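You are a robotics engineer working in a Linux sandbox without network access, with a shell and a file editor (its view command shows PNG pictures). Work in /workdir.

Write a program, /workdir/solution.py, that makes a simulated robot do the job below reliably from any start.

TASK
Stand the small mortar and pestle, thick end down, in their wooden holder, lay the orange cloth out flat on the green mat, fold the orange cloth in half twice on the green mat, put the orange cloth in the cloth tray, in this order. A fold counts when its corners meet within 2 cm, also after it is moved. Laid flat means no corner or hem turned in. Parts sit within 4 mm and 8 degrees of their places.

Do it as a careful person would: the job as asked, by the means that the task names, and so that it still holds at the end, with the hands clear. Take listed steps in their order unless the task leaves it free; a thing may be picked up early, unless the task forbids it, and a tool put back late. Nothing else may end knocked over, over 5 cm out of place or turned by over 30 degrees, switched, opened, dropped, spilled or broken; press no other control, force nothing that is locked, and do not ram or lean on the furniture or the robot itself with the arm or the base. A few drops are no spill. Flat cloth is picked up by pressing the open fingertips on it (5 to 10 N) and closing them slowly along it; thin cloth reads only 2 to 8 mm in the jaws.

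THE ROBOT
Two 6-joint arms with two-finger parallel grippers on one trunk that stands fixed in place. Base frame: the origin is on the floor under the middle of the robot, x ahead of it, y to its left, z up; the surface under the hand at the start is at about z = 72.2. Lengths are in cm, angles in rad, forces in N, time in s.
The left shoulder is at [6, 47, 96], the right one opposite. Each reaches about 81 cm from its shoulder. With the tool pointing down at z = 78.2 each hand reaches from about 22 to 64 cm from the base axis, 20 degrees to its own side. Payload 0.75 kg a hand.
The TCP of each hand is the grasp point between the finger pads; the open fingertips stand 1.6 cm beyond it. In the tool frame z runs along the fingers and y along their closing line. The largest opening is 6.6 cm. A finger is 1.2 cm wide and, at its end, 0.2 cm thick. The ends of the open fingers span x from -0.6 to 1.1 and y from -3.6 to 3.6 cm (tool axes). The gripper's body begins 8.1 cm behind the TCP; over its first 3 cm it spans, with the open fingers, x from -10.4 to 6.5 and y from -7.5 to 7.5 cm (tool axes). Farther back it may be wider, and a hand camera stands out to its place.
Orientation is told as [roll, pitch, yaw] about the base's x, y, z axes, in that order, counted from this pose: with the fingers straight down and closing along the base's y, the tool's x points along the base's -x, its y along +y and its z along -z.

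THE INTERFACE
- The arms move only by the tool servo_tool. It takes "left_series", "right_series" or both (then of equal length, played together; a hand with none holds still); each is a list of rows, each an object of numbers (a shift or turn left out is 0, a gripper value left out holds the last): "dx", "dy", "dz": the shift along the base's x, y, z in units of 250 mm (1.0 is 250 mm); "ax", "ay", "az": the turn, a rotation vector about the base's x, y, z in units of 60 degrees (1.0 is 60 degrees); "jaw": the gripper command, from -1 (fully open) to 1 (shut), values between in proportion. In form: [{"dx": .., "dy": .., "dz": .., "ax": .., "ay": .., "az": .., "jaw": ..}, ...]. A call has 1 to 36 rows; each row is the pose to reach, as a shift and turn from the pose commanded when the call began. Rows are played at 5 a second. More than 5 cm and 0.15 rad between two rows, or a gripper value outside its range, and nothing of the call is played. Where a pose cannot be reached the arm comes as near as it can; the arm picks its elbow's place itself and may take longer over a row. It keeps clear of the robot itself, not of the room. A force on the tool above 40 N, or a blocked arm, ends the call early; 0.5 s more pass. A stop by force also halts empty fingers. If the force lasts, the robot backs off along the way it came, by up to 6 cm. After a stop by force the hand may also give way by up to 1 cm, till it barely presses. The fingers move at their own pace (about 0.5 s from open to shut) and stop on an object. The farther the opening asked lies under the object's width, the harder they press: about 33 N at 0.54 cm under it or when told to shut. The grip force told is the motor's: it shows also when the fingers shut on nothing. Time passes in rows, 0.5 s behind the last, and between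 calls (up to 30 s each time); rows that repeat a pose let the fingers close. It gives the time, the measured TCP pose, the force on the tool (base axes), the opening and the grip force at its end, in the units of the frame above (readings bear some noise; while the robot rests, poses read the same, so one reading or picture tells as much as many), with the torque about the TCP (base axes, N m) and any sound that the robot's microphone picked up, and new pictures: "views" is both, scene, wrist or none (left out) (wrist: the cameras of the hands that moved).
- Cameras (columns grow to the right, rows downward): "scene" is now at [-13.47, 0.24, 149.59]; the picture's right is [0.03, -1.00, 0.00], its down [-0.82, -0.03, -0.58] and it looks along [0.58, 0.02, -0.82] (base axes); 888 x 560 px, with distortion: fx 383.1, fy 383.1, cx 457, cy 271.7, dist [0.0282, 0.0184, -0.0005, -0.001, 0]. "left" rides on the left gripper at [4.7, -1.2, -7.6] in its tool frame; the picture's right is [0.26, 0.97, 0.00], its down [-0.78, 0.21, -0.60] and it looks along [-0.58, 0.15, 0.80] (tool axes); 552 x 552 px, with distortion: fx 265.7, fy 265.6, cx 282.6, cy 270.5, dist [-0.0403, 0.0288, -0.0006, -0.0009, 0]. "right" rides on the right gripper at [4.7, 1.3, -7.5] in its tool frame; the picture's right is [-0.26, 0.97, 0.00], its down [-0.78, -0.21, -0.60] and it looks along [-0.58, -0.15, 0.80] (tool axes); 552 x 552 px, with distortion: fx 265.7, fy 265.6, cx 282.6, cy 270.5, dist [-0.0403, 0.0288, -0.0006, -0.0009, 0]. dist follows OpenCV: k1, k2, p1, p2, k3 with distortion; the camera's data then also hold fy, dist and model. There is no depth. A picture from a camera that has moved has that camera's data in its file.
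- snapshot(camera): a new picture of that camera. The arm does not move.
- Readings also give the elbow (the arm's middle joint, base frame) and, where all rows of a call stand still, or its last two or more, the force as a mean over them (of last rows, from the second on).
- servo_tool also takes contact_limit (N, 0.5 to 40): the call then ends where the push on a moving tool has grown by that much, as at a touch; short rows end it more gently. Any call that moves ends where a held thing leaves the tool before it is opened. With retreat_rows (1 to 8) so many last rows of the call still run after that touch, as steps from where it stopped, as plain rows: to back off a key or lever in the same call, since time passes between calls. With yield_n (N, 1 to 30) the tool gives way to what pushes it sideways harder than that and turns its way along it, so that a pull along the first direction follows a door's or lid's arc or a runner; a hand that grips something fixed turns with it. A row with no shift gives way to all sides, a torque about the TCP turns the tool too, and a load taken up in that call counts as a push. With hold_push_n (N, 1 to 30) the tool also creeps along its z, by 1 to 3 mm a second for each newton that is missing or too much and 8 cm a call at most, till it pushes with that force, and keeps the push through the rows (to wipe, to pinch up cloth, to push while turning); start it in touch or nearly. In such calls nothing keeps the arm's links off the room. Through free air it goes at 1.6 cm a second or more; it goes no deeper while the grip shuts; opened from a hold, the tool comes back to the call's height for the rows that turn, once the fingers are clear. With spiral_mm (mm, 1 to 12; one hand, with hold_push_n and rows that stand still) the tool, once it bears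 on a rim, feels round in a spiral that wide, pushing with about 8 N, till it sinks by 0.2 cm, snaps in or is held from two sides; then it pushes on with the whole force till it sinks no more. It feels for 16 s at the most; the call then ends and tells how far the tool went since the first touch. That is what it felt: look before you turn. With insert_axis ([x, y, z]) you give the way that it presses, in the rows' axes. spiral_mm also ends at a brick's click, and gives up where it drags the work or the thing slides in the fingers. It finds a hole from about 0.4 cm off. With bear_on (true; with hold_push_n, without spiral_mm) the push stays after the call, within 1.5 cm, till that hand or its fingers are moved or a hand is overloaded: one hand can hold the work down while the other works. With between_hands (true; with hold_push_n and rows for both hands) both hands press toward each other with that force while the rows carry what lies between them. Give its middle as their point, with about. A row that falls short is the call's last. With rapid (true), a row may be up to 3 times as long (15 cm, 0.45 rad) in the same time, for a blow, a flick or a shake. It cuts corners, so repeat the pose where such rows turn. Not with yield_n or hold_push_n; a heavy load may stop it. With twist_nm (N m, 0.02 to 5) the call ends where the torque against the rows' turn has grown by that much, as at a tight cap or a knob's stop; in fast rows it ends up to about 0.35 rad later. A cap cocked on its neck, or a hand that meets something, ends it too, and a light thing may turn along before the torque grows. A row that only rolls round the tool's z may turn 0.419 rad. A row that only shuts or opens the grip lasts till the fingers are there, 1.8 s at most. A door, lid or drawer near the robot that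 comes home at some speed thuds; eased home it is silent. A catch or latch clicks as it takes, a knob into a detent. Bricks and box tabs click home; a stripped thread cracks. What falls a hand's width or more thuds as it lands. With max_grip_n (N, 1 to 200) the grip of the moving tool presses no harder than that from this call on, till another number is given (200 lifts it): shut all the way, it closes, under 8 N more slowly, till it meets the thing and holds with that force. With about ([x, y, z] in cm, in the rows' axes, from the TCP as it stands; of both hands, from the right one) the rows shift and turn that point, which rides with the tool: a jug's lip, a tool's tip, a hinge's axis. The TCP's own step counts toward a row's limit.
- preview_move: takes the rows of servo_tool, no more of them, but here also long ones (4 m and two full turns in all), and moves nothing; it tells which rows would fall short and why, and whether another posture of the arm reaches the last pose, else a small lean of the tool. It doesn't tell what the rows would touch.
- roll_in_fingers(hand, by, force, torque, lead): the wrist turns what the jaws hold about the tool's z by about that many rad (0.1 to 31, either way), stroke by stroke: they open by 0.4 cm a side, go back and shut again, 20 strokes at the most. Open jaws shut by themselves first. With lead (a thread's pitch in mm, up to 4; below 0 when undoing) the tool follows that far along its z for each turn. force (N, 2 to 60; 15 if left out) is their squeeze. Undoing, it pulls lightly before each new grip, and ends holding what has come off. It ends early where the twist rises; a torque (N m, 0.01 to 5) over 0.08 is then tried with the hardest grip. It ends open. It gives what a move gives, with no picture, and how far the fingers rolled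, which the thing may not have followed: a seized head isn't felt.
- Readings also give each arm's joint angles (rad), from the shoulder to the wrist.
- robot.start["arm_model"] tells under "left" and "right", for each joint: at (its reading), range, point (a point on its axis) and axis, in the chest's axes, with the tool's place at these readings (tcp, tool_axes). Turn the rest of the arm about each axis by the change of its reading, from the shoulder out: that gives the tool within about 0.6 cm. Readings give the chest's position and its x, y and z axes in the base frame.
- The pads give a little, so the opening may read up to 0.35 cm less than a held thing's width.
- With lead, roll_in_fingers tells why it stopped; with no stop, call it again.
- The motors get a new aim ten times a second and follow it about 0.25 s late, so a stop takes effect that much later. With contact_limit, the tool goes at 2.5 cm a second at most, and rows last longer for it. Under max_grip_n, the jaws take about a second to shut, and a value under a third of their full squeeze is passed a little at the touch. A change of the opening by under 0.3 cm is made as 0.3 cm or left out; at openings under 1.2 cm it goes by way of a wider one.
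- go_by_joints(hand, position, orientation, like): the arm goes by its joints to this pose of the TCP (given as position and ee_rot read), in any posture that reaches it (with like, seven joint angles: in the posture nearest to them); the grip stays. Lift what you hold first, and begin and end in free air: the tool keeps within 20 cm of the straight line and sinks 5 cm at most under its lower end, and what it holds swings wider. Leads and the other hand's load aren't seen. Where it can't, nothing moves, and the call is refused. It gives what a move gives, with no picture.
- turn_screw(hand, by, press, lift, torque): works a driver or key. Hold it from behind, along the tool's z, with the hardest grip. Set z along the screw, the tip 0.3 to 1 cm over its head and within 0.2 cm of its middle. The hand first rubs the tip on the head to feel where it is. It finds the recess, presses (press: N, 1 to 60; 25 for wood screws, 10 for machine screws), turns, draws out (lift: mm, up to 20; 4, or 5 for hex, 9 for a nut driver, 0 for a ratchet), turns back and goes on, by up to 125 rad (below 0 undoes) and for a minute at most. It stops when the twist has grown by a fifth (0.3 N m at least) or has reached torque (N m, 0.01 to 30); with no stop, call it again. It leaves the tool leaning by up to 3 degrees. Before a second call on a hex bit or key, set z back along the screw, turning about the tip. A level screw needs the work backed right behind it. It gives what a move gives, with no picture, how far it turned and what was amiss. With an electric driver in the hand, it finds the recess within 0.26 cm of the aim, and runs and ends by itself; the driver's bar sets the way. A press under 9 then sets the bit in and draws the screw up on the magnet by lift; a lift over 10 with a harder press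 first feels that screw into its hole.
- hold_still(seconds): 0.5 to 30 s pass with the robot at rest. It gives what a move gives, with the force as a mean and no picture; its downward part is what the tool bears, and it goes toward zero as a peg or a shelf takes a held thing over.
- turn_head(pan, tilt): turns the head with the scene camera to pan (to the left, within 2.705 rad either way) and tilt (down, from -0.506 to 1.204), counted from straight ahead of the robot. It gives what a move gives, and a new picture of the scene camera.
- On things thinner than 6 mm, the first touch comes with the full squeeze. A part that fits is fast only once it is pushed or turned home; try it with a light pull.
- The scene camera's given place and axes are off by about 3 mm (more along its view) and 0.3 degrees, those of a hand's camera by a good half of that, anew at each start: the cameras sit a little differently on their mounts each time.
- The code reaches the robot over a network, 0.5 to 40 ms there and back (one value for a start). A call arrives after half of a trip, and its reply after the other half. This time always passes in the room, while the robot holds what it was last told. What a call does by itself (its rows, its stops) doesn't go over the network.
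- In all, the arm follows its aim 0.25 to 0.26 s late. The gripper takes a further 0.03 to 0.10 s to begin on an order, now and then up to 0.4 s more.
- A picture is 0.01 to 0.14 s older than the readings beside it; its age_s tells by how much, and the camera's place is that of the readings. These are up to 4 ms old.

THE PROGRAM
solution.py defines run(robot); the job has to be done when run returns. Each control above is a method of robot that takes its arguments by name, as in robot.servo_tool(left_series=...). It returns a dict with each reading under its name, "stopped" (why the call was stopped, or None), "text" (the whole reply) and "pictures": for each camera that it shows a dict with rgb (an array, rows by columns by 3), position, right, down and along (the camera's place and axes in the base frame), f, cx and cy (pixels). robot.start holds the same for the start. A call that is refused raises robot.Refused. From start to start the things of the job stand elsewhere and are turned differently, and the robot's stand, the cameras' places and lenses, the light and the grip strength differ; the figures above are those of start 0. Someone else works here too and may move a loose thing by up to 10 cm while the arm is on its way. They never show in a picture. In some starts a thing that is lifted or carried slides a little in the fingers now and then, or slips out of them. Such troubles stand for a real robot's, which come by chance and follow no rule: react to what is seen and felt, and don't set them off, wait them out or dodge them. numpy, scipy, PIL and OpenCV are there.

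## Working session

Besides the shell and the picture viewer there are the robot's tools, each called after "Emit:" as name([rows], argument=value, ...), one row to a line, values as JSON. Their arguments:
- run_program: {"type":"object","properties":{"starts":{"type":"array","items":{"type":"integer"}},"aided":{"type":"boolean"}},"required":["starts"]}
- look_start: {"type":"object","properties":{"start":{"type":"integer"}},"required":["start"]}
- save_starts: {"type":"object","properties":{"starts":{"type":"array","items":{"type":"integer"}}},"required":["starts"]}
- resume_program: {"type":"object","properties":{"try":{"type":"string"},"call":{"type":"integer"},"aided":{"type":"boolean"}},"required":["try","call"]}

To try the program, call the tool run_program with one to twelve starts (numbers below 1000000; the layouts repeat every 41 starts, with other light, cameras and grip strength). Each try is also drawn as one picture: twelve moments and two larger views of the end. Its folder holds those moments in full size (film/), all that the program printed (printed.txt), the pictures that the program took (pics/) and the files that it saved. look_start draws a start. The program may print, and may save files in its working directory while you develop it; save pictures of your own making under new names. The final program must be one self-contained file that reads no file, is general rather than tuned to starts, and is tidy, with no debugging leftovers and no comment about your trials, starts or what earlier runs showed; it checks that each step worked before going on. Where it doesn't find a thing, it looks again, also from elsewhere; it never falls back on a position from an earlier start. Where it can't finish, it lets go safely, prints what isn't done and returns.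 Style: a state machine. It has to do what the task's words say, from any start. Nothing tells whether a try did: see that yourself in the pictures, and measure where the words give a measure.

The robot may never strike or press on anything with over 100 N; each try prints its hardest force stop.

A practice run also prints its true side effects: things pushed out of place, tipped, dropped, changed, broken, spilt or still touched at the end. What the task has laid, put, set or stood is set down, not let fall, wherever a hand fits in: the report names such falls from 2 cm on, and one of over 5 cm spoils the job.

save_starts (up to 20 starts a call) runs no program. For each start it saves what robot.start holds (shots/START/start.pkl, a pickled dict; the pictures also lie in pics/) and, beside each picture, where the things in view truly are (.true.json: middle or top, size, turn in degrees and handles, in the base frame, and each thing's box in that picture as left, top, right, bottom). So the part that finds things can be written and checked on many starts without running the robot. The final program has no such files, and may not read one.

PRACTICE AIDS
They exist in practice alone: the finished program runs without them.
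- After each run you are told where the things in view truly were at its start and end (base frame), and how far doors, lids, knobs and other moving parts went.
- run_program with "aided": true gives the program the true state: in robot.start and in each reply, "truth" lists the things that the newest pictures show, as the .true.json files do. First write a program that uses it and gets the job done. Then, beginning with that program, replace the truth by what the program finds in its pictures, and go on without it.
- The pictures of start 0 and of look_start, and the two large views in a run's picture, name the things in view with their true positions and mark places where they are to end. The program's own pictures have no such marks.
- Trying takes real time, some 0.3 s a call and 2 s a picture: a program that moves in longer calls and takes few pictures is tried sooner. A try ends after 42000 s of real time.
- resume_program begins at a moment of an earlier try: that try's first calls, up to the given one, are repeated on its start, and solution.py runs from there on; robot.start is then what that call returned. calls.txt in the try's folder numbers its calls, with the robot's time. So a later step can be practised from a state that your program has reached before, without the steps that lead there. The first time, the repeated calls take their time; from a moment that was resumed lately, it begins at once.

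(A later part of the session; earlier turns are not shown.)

View /tmp/m.png

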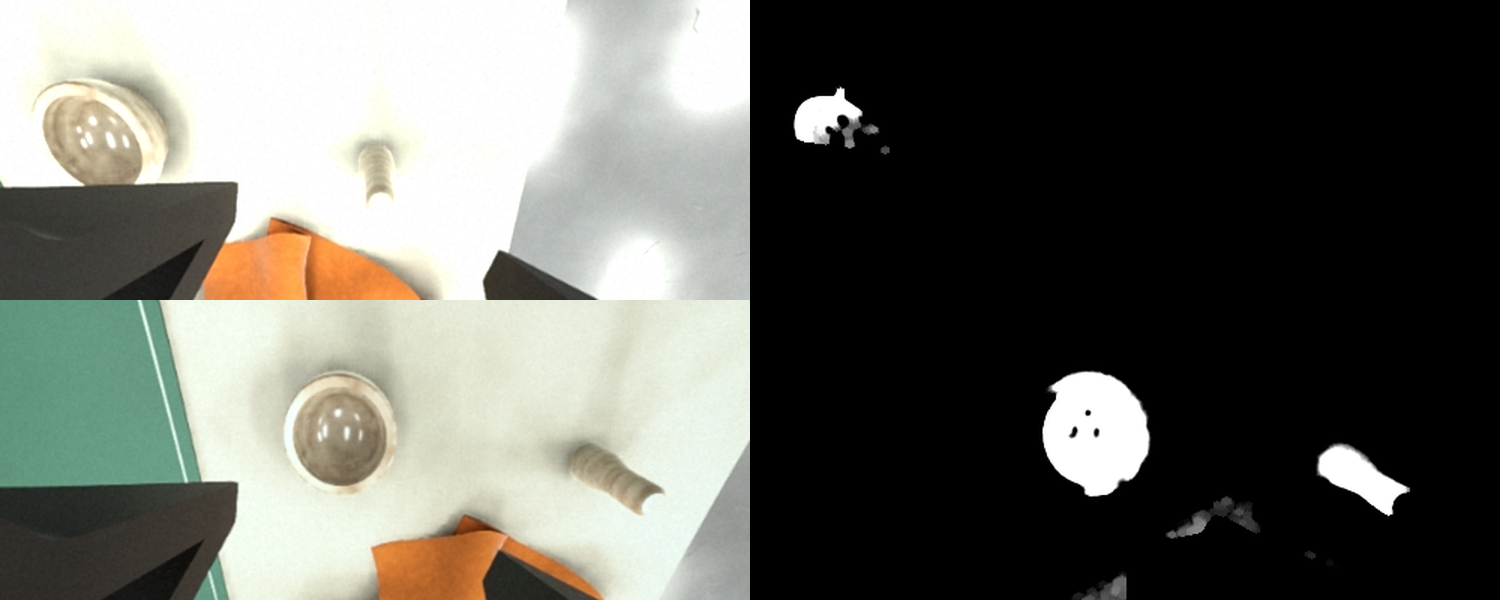

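```bash
cd /workdir && ls src dev | head -150 && wc src/*.py
```

```text
dev:
a1.py
a2.py
a3.py
a4.py
a5.py
a6.py
b
build.sh
c1.py
e1.py
e10.py
e11.py
e12.py
e13.py
e14.py
e15.py
e16.py
e17.py
e18.py
e19.py
e2.py
e20.py
e21.py
e22.py
e23.py
e24.py
e25.py
e26.py
e27.py
e28.py
e29.py
e3.py
e30.py
e31.py
e32.py
e33.py
e34.py
e35.py
e36.py
e37.py
e38.py
e39.py
e4.py
e40.py
e5.py
e6.py
e7.py
e8.py
e9.py
f1.py
f10.py
f11.py
f12.py
f13.py
f14.py
f2.py
f3.py
f4.py
f5.py
f6.py
f7.py
f8.py
f9.py
flat.py
g1.py
g2.py
geo.py
h1.py
h2.py
harness.py
lg
lib0.py
mont.py
names.py
ocol.py
old_60_v3.py
old_80_v3.py
p9.py
put.py
seq.py
side.py
sol.py
src_v083
src_v085
sub.py
t.py
t1.py
t2.py
t3.py
t4.py
t5.py
t6.py
t7.py
t8.py
t9.py
tips.py
tm.py
top.py
tr.sh
vw.py
xcal.py
xcloth.py
xfilm.py
xjob.py
xpiece.py
xrub.py
xscoop.py
xstroke.py
xtrial.py
z.py
z2.py
z3.py
zside.py

src:
10_core.py
20_mat.py
30_bench.py
40_pieces.py
45_stand.py
50_cloth.py
60_handle.py
80_job.py
   405   2031  17879 src/10_core.py
   207   1173  10089 src/20_mat.py
   103    539   4301 src/30_bench.py
   239   1540  12299 src/40_pieces.py
   128    717   5734 src/45_stand.py
   180   1135   8845 src/50_cloth.py
   331   2041  16636 src/60_handle.py
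   572   3177  28796 src/80_job.py
  2165  12353 104579 total
```

```bash
cd /workdir && cat src/10_core.py
```

```text
from functools import partial
from itertools import product

import cv2
import numpy as np
from scipy.ndimage import gaussian_filter1d
from scipy.optimize import least_squares, minimize
from scipy.spatial.transform import Rotation

cv2.setNumThreads(1)

# Lengths are in cm and angles in rad, in the base frame.
MAT_Z = 72.2
TABLE_Z = 72.0
MAT_HALF = np.array([20.0, 21.0])
MAT_LINE_INSET = 0.85
DECK_X = 18.0
DECK_Z = 84.3
AHEAD = np.array([1.0, 0.0])
UP = np.array([0.0, 0.0, 1.0])

HANDS = ("left", "right")
SIDE = {"left": 1.0, "right": -1.0}
OTHER = {"left": "right", "right": "left"}
FULL_OPENING = 6.6
FINGERTIP = np.array([0.3, 0.0, 1.6])
FINGER_OUTLINE = np.array([[0.53, 4.5, 1.6], [0.84, 3.3, 1.6], [-0.15, 3.3, 1.6], [-1.46, 4.0, 1.6]])
FINGERS_DOWN = np.diag([-1.0, 1.0, -1.0])
JOINT_FRICTION = np.array([0.0028, 0.005, 0.0075, 0.003, 0.003, 0.003])
SHOULDER_FRICTION_PER_CM = 0.00017
SHOULDER_SAG_PER_CM = 0.0003
ROW_TIME = 0.2
ROW_FIELDS = ("dx", "dy", "dz", "ax", "ay", "az", "jaw")
ROW_UNITS = np.repeat([25.0, np.pi / 3, -FULL_OPENING / 2], [3, 3, 1])
MAX_ROWS = 36


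class Trouble(Exception):
    """A step did not come out as intended."""


# What the geometry raises over a picture that makes no sense.
MISREADINGS = (ValueError, IndexError, cv2.error)


# ---------------------------------------------------------------- geometry

def turn(vector):
    return cv2.Rodrigues(np.asarray(vector, float))[0]


def turn_between(new, old):
    return Rotation.from_matrix(new @ old.T).as_rotvec()


def norm(vectors):
    return np.linalg.norm(vectors, axis=-1)


def unit(vectors):
    return vectors / (norm(vectors)[..., None] + 1e-9)


def heading(angle):
    return np.stack([np.cos(angle), np.sin(angle)], -1)


def bearing(vectors):
    return np.arctan2(vectors[..., 1], vectors[..., 0])


def left_of(vectors):
    return np.stack([-vectors[..., 1], vectors[..., 0]], -1)


def turned(vectors, angle):
    return vectors * np.cos(angle) + left_of(vectors) * np.sin(angle)


def wrap(angle, period=2 * np.pi):
    return (angle + period / 2) % period - period / 2


def pose(xy, z, yaw=0.0, lean=(0.0, 0.0)):
    """Place of the point between the fingertips, yaw, and the way the fingers lean from straight down."""
    return np.array([xy[0], xy[1], z, yaw, lean[0], lean[1]], float)


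def raised(base, by):
    return base + pose((0, 0), by)


def shifted(base, by, lean=(0.0, 0.0)):
    return base + pose(by, 0, 0, lean)


def backed_off(base, by):
    return base - by * np.r_[tool_axes(base)[:, 2], 0, 0, 0]


def tool_axes(hand_pose):
    return turn([hand_pose[5], -hand_pose[4], 0]) @ turn([0, 0, hand_pose[3]]) @ FINGERS_DOWN


# ---------------------------------------------------------------- cameras and arms

class View:
    """A picture with the best known pose of its camera."""

    def __init__(self, picture):
        self.rgb = np.ascontiguousarray(picture["rgb"])
        self.place = np.array(picture["position"], float)
        axes = np.column_stack([picture["right"], picture["down"], picture["along"]])
        self.axes = Rotation.from_matrix(axes).as_matrix()
        self.focal = np.array([picture["f"], picture.get("fy", picture["f"])], float)
        self.middle = np.array([picture["cx"], picture["cy"]], float)
        self.distortion = np.array(picture.get("dist", np.zeros(5)), float)
        self.tool = None

    def rays(self, pixels):
        """Directions through pixels, in the camera's axes."""
        ideal = (np.asarray(pixels, float).reshape(-1, 1, 2) - self.middle) / self.focal
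        flat = cv2.undistortPoints(ideal, np.eye(3), self.distortion).reshape(-1, 2)
        return np.column_stack([flat, np.ones(len(flat))])

    def on_plane(self, pixels, z):
        rays = self.rays(pixels) @ self.axes.T
        return self.place[:2] + rays[:, :2] * ((z - self.place[2]) / np.minimum(rays[:, 2], -1e-3))[:, None]

    def pixels(self, points):
        local = (np.asarray(points, float) - self.place) @ self.axes
        depth = np.maximum(local[..., 2], 1e-3)
        x, y = np.clip(local[..., 0] / depth, -3, 3), np.clip(local[..., 1] / depth, -3, 3)
        k1, k2, p1, p2, k3 = self.distortion
        r2 = x * x + y * y
        radial = 1 + r2 * (k1 + r2 * (k2 + r2 * k3))
        u = x * radial + 2 * p1 * x * y + p2 * (r2 + 2 * x * x)
        v = y * radial + p1 * (r2 + 2 * y * y) + 2 * p2 * x * y
        return np.stack([u, v], -1) * self.focal + self.middle


class Arm:
    """Kinematics of one arm, with the faults that make it differ from its readings."""

    # Joint offsets, base shift, base tilt, link stretch, camera shift, camera turn.
    FAULT_SPREAD = np.repeat([0.04, 0.25, 0.005, 0.12, 0.2, 0.003], [6, 3, 2, 2, 3, 3])
    NO_FAULTS = np.zeros(len(FAULT_SPREAD))

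    def __init__(self, hand, start):
        model = start["arm_model"][hand]
        chest = np.array(start["chest position"], float)
        self.hand = hand
        self.used = [i for i, axis in enumerate(model["axis"]) if any(axis)]
        self.axis = unit(np.array(model["axis"], float)[self.used])
        self.point = np.array(model["point"], float)[self.used] + chest
        self.at = np.array(model["at"], float)[self.used]
        self.limits = np.array(model["range"], float)[self.used]
        self.tcp = np.array(model["tcp"], float) + chest
        self.axes = Rotation.from_matrix(np.array(model["tool_axes"], float).T).as_matrix()
        self.shoulder = self.point[1]
        self.faults = self.NO_FAULTS.copy()
        self.drift = np.zeros(6)
        self.read(start)
        camera = View(start["pictures"][hand])
        place, axes, _ = self.chain(self.joints, self.NO_FAULTS)
        self.mount = axes.T @ (camera.place - place), axes.T @ camera.axes
        self.goal = self.measured(0.0)
        self.opening = FULL_OPENING
        self.anchor(self.joints)

    def chain(self, joints, faults):
        """TCP, tool axes and Jacobian."""
        axes, shift = np.eye(3), np.zeros(3)
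        hinges, pivots = np.empty((6, 3)), np.empty((6, 3))
        for i, angle in enumerate(joints + faults[:6] - self.at):
            hinges[i], pivots[i] = axes @ self.axis[i], axes @ self.point[i] + shift
            axes = axes @ turn(self.axis[i] * angle)
            shift = pivots[i] - axes @ self.point[i]
        place = axes @ self.tcp + shift
        jacobian = np.vstack([np.cross(hinges, place - pivots).T, hinges.T])
        place = place + faults[11:13] @ unit(pivots[[2, 4]] - pivots[[1, 2]])
        tilt = turn([faults[9], faults[10], 0])
        return pivots[0] + faults[6:9] + tilt @ (place - pivots[0]), tilt @ axes @ self.axes, jacobian

    def solve(self, place, axes, joints, faults):
        """Joint angles near the given ones for a tool pose."""
        weight = np.repeat([1.0, 20.0], 3)
        for _ in range(40):
            at, now, jacobian = self.chain(joints, faults)
            miss = np.r_[place - at, turn_between(axes, now)] * weight
            if norm(miss) < 0.01:
                break
            jacobian = jacobian * weight[:, None]
            step = np.linalg.solve(jacobian.T @ jacobian + 0.5 * np.eye(6), jacobian.T @ miss)
            joints = joints + step / max(1.0, np.abs(step).max() / 0.3)
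        return joints, norm(miss)

    def joints_for(self, hand_pose, near):
        """Joint angles for a pose; only the wrist's roll may fall a little short of it."""
        axes = tool_axes(hand_pose)
        joints, miss = self.solve(hand_pose[:3] - axes @ FINGERTIP, axes, near, self.faults)
        possible = np.clip(joints, *(self.limits + (0.01, -0.01)).T)
        if miss > 0.3 or np.any(np.abs(joints - possible) > 0.01 + 0.3 * np.eye(6)[5]):
            raise Trouble(f"the {self.hand} hand cannot reach {hand_pose.round(1)}")
        return possible

    def reaches(self, hand_pose):
        """Whether the arm is neither stretched, nor at the shoulder's end, nor straight at the wrist in this pose."""
        upper, fore = norm(self.point[[2, 4]] - self.point[[1, 2]])
        fingers = tool_axes(hand_pose)[:, 2]
        wrist = hand_pose[:3] - (norm(self.tcp - self.point[4]) + FINGERTIP[2]) * fingers - self.shoulder
        span = norm(wrist)
        if span > upper + fore - 2.2:
            return False
        rise = np.arcsin(wrist[2] / span)
        rise += np.arccos(np.clip((upper ** 2 + span ** 2 - fore ** 2) / (2 * upper * span), -1, 1))
        forearm = unit(wrist - upper * np.r_[np.cos(rise) * unit(wrist[:2]), np.sin(rise)])
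        across = np.r_[left_of(unit(wrist[:2])), 0]
        return rise > 0.21 and np.cross(across, forearm) @ fingers + 0.6 * abs(across @ fingers) > 0.2

    def usual_joints(self, hand_pose):
        """Joint angles for a pose in the arm's usual posture, or None."""
        swing = -SIDE[self.hand] * bearing(self.outward(hand_pose))
        usual = np.array([swing, 0.6, 1.5, 0.0, 0.9, swing + SIDE[self.hand] * hand_pose[3]])
        try:
            return self.joints_for(hand_pose, usual)
        except Trouble:
            return None

    def can_take(self, hand_pose):
        """Whether the arm comes to this pose in its usual posture, clear of the joints' ends."""
        joints = self.usual_joints(hand_pose) if self.reaches(hand_pose) else None
        if joints is None:
            return False
        return abs(joints[3]) < 2.0 and 0.15 < joints[4] < self.limits[4, 1] - 0.1 and abs(joints[5]) < 2.9

    def outward(self, xy):
        return unit(np.asarray(xy[:2], float) - self.shoulder[:2])

    def within_reach(self, hand_pose):
        """The pose with the fingers leaning away from the shoulder, or toward it, as far as the reach calls for."""
        for lean in sorted(0.03 * np.arange(-25, 40), key=abs):
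            leaning = shifted(hand_pose, (0, 0), lean * self.outward(hand_pose))
            if self.reaches(leaning):
                return leaning
        raise Trouble(f"the {self.hand} hand cannot reach {hand_pose[:3].round(1)}")

    def read(self, reply):
        axes = Rotation.from_euler("xyz", reply[self.hand + "_ee_rot"]).as_matrix() @ FINGERS_DOWN
        joints = np.array(reply[self.hand + "_joint angles"], float)[self.used]
        self.joints, _ = self.solve(np.array(reply[self.hand + "_position"]), axes, joints, self.NO_FAULTS)
        self.width = reply[self.hand + "_grip_width"]
        self.force = np.array(reply[self.hand + "_contact_force"], float)

    def measured(self, near_yaw=None):
        """The pose that the hand has truly come to."""
        near_yaw = self.goal[3] if near_yaw is None else near_yaw
        place, axes, _ = self.chain(self.joints, self.faults)
        tip = place + axes @ FINGERTIP
        lean = unit(axes[:2, 2]) * np.arccos(np.clip(-axes[2, 2], -1, 1))
        upright = turn([-lean[1], lean[0], 0]) @ axes @ FINGERS_DOWN
        return pose(tip, tip[2], near_yaw + wrap(bearing(upright[:, 0]) - near_yaw), lean)

    def camera(self, joints, faults):
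        place, axes, _ = self.chain(joints, faults)
        return place + axes @ (self.mount[0] + faults[13:16]), axes @ turn(faults[16:19]) @ self.mount[1]

    def lag(self, joints):
        """How far friction and weight keep each joint from its command."""
        place, axes, _ = self.chain(joints, self.NO_FAULTS)
        lever = norm((place - 15 * axes[:, 2] - self.shoulder)[:2]) * np.eye(6)[1]
        return JOINT_FRICTION + SHOULDER_FRICTION_PER_CM * lever, SHOULDER_SAG_PER_CM * lever

    def command(self, joints):
        """The pose to command for the arm to come to these joints."""
        friction, sag = self.lag(joints)
        return self.chain(joints + friction * self.drift - sag, self.NO_FAULTS)[:2]

    def anchor(self, wanted):
        """Takes it that the arm, sent to the wanted joints, has come to rest in free air."""
        self.drift = np.clip(self.drift + (wanted - self.joints) / self.lag(self.joints)[0], -1, 1)
        self.aim = self.command(self.joints)

    def halt(self):
        """After a stop the robot commands the pose that it measures."""
        self.goal = self.measured()
        self.aim = self.chain(self.joints, self.NO_FAULTS)[:2]

    def commands(self, poses, pressing=False):
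        joints = self.joints
        for hand_pose in poses:
            before, joints = joints, self.joints_for(hand_pose, joints)
            if not pressing:
                self.drift = np.clip(self.drift + (joints - before) / 0.001, -1, 1)
            yield self.command(joints)


class Rig:
    """Moves the hands through true poses and takes pictures."""

    def __init__(self, robot):
        self.robot = robot
        self.arms = {hand: Arm(hand, robot.start) for hand in HANDS}
        self.scene_shift = np.zeros(3)

    def look(self, camera):
        reply = self.robot.snapshot(camera=camera)
        view = View(reply["pictures"][camera])
        if camera == "scene":
            view.place += self.scene_shift
        else:
            arm = self.arms[camera]
            if camera + "_position" in reply:
                arm.read(reply)
            view.place, view.axes = arm.camera(arm.joints, arm.faults)
            view.tool = arm.chain(arm.joints, arm.faults)[:2]
        return view

    def move(self, paths, speed=20.0, openings=None, touching=False, least_time=0.0, **options):
        """Takes hands through their waypoints together; returns why it was stopped, or None."""
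        paths = {hand: np.vstack([self.arms[hand].goal, path]) for hand, path in paths.items()}
        longest = max(map(len, paths.values()))
        paths = {hand: np.pad(path, ((0, longest - len(path)), (0, 0)), "edge") for hand, path in paths.items()}
        steps = np.array([np.diff(path, axis=0) for path in paths.values()])
        spans = np.maximum(norm(steps[..., :3]) / speed, norm(steps[..., 3:]) / 0.62).max(0) + 1e-6
        knots = np.r_[0, np.cumsum(spans)]
        count = int(np.ceil(max(knots[-1] + min(knots[-1], 0.4), least_time) / ROW_TIME))
        pace = np.minimum(np.minimum(np.arange(1, count + 1), np.arange(count, 0, -1)), 3)
        times = np.cumsum(pace) / pace.sum() * knots[-1]
        tracks = {}
        for hand, path in paths.items():
            poses = np.column_stack([np.interp(times, knots, column) for column in path.T])
            arm = self.arms[hand]
            widths = np.linspace(arm.opening, (openings or {}).get(hand, arm.opening), count + 1)[1:]
            tracks[hand] = [(*aim, width) for aim, width in zip(arm.commands(poses, "hold_push_n" in options), widths)]
        stopped = self.play(tracks, **options)
        for hand, path in paths.items():
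            arm = self.arms[hand]
            if not stopped:
                arm.goal = path[-1]
                if not touching:
                    arm.anchor(arm.joints_for(arm.goal, arm.joints))
        return stopped

    def play(self, tracks, **options):
        """Sends tracks of (place, axes, opening) in as many calls and rows as the robot's limits ask for."""
        arms = [self.arms[hand] for hand in tracks]
        ahead = list(zip(*tracks.values()))
        while ahead:
            rows = [np.array([np.r_[np.zeros(6), arm.opening] for arm in arms])]
            while ahead and len(rows) <= MAX_ROWS - 3 and norm(rows[-1][:, 3:6]).max() < 2.6:
                reached = ahead.pop(0)
                row = np.array([np.r_[place - arm.aim[0], turn_between(axes, arm.aim[1]), opening]
                                for arm, (place, axes, opening) in zip(arms, reached)])
                step = row - rows[-1]
                parts = 1 + int(max(norm(step[:, :3]).max() / 4.9, norm(step[:, 3:6]).max() / 0.147))
                rows += list(np.linspace(rows[-1], row, parts + 1)[1:])
            values = np.array(rows[1:]) / ROW_UNITS + np.eye(7)[6]
            reply = self.robot.servo_tool(**options, **{
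                arm.hand + "_series": [dict(zip(ROW_FIELDS, row)) for row in values[:, i].tolist()]
                for i, arm in enumerate(arms)})
            for arm, (place, axes, opening) in zip(arms, reached):
                arm.aim, arm.opening = (place, axes), opening
            for arm in self.arms.values():
                arm.read(reply)
            if reply["stopped"] or "out of reach" in reply["text"]:
                for arm in arms:
                    arm.halt()
                return reply["stopped"] or "a hand fell short"
        return None

    def allows(self, hand, poses):
        """Whether the robot lets a hand go through these poses, for all it knows of its own body."""
        arm, rows = self.arms[hand], []
        for hand_pose in poses:
            joints = arm.usual_joints(hand_pose)
            if joints is None:
                return False
            place, axes = arm.command(joints)
            row = np.r_[place - arm.aim[0], turn_between(axes, arm.aim[1])] / ROW_UNITS[:6]
            rows.append(dict(zip(ROW_FIELDS, row.tolist() + [-1])))
        return "short by" not in self.robot.preview_move(**{hand + "_series": rows})["text"]

    def grip(self, openings, steps=1, **options):
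        """Moves only the fingers."""
        tracks = {}
        for hand, opening in openings.items():
            arm = self.arms[hand]
            tracks[hand] = [(*arm.aim, width) for width in np.linspace(arm.opening, opening, steps + 1)[1:]]
        return self.play(tracks, **options)

    def settle(self, hands, within=0.15):
        """Works off what is left between the hands and their goals."""
        for _ in range(4):
            off = [hand for hand in hands if norm((self.arms[hand].measured() - self.arms[hand].goal)[:3]) > within]
            if not off:
                return
            self.move({hand: self.arms[hand].goal for hand in off})

    def wait(self, seconds):
        reply = self.robot.hold_still(seconds=seconds)
        for arm in self.arms.values():
            arm.read(reply)
```

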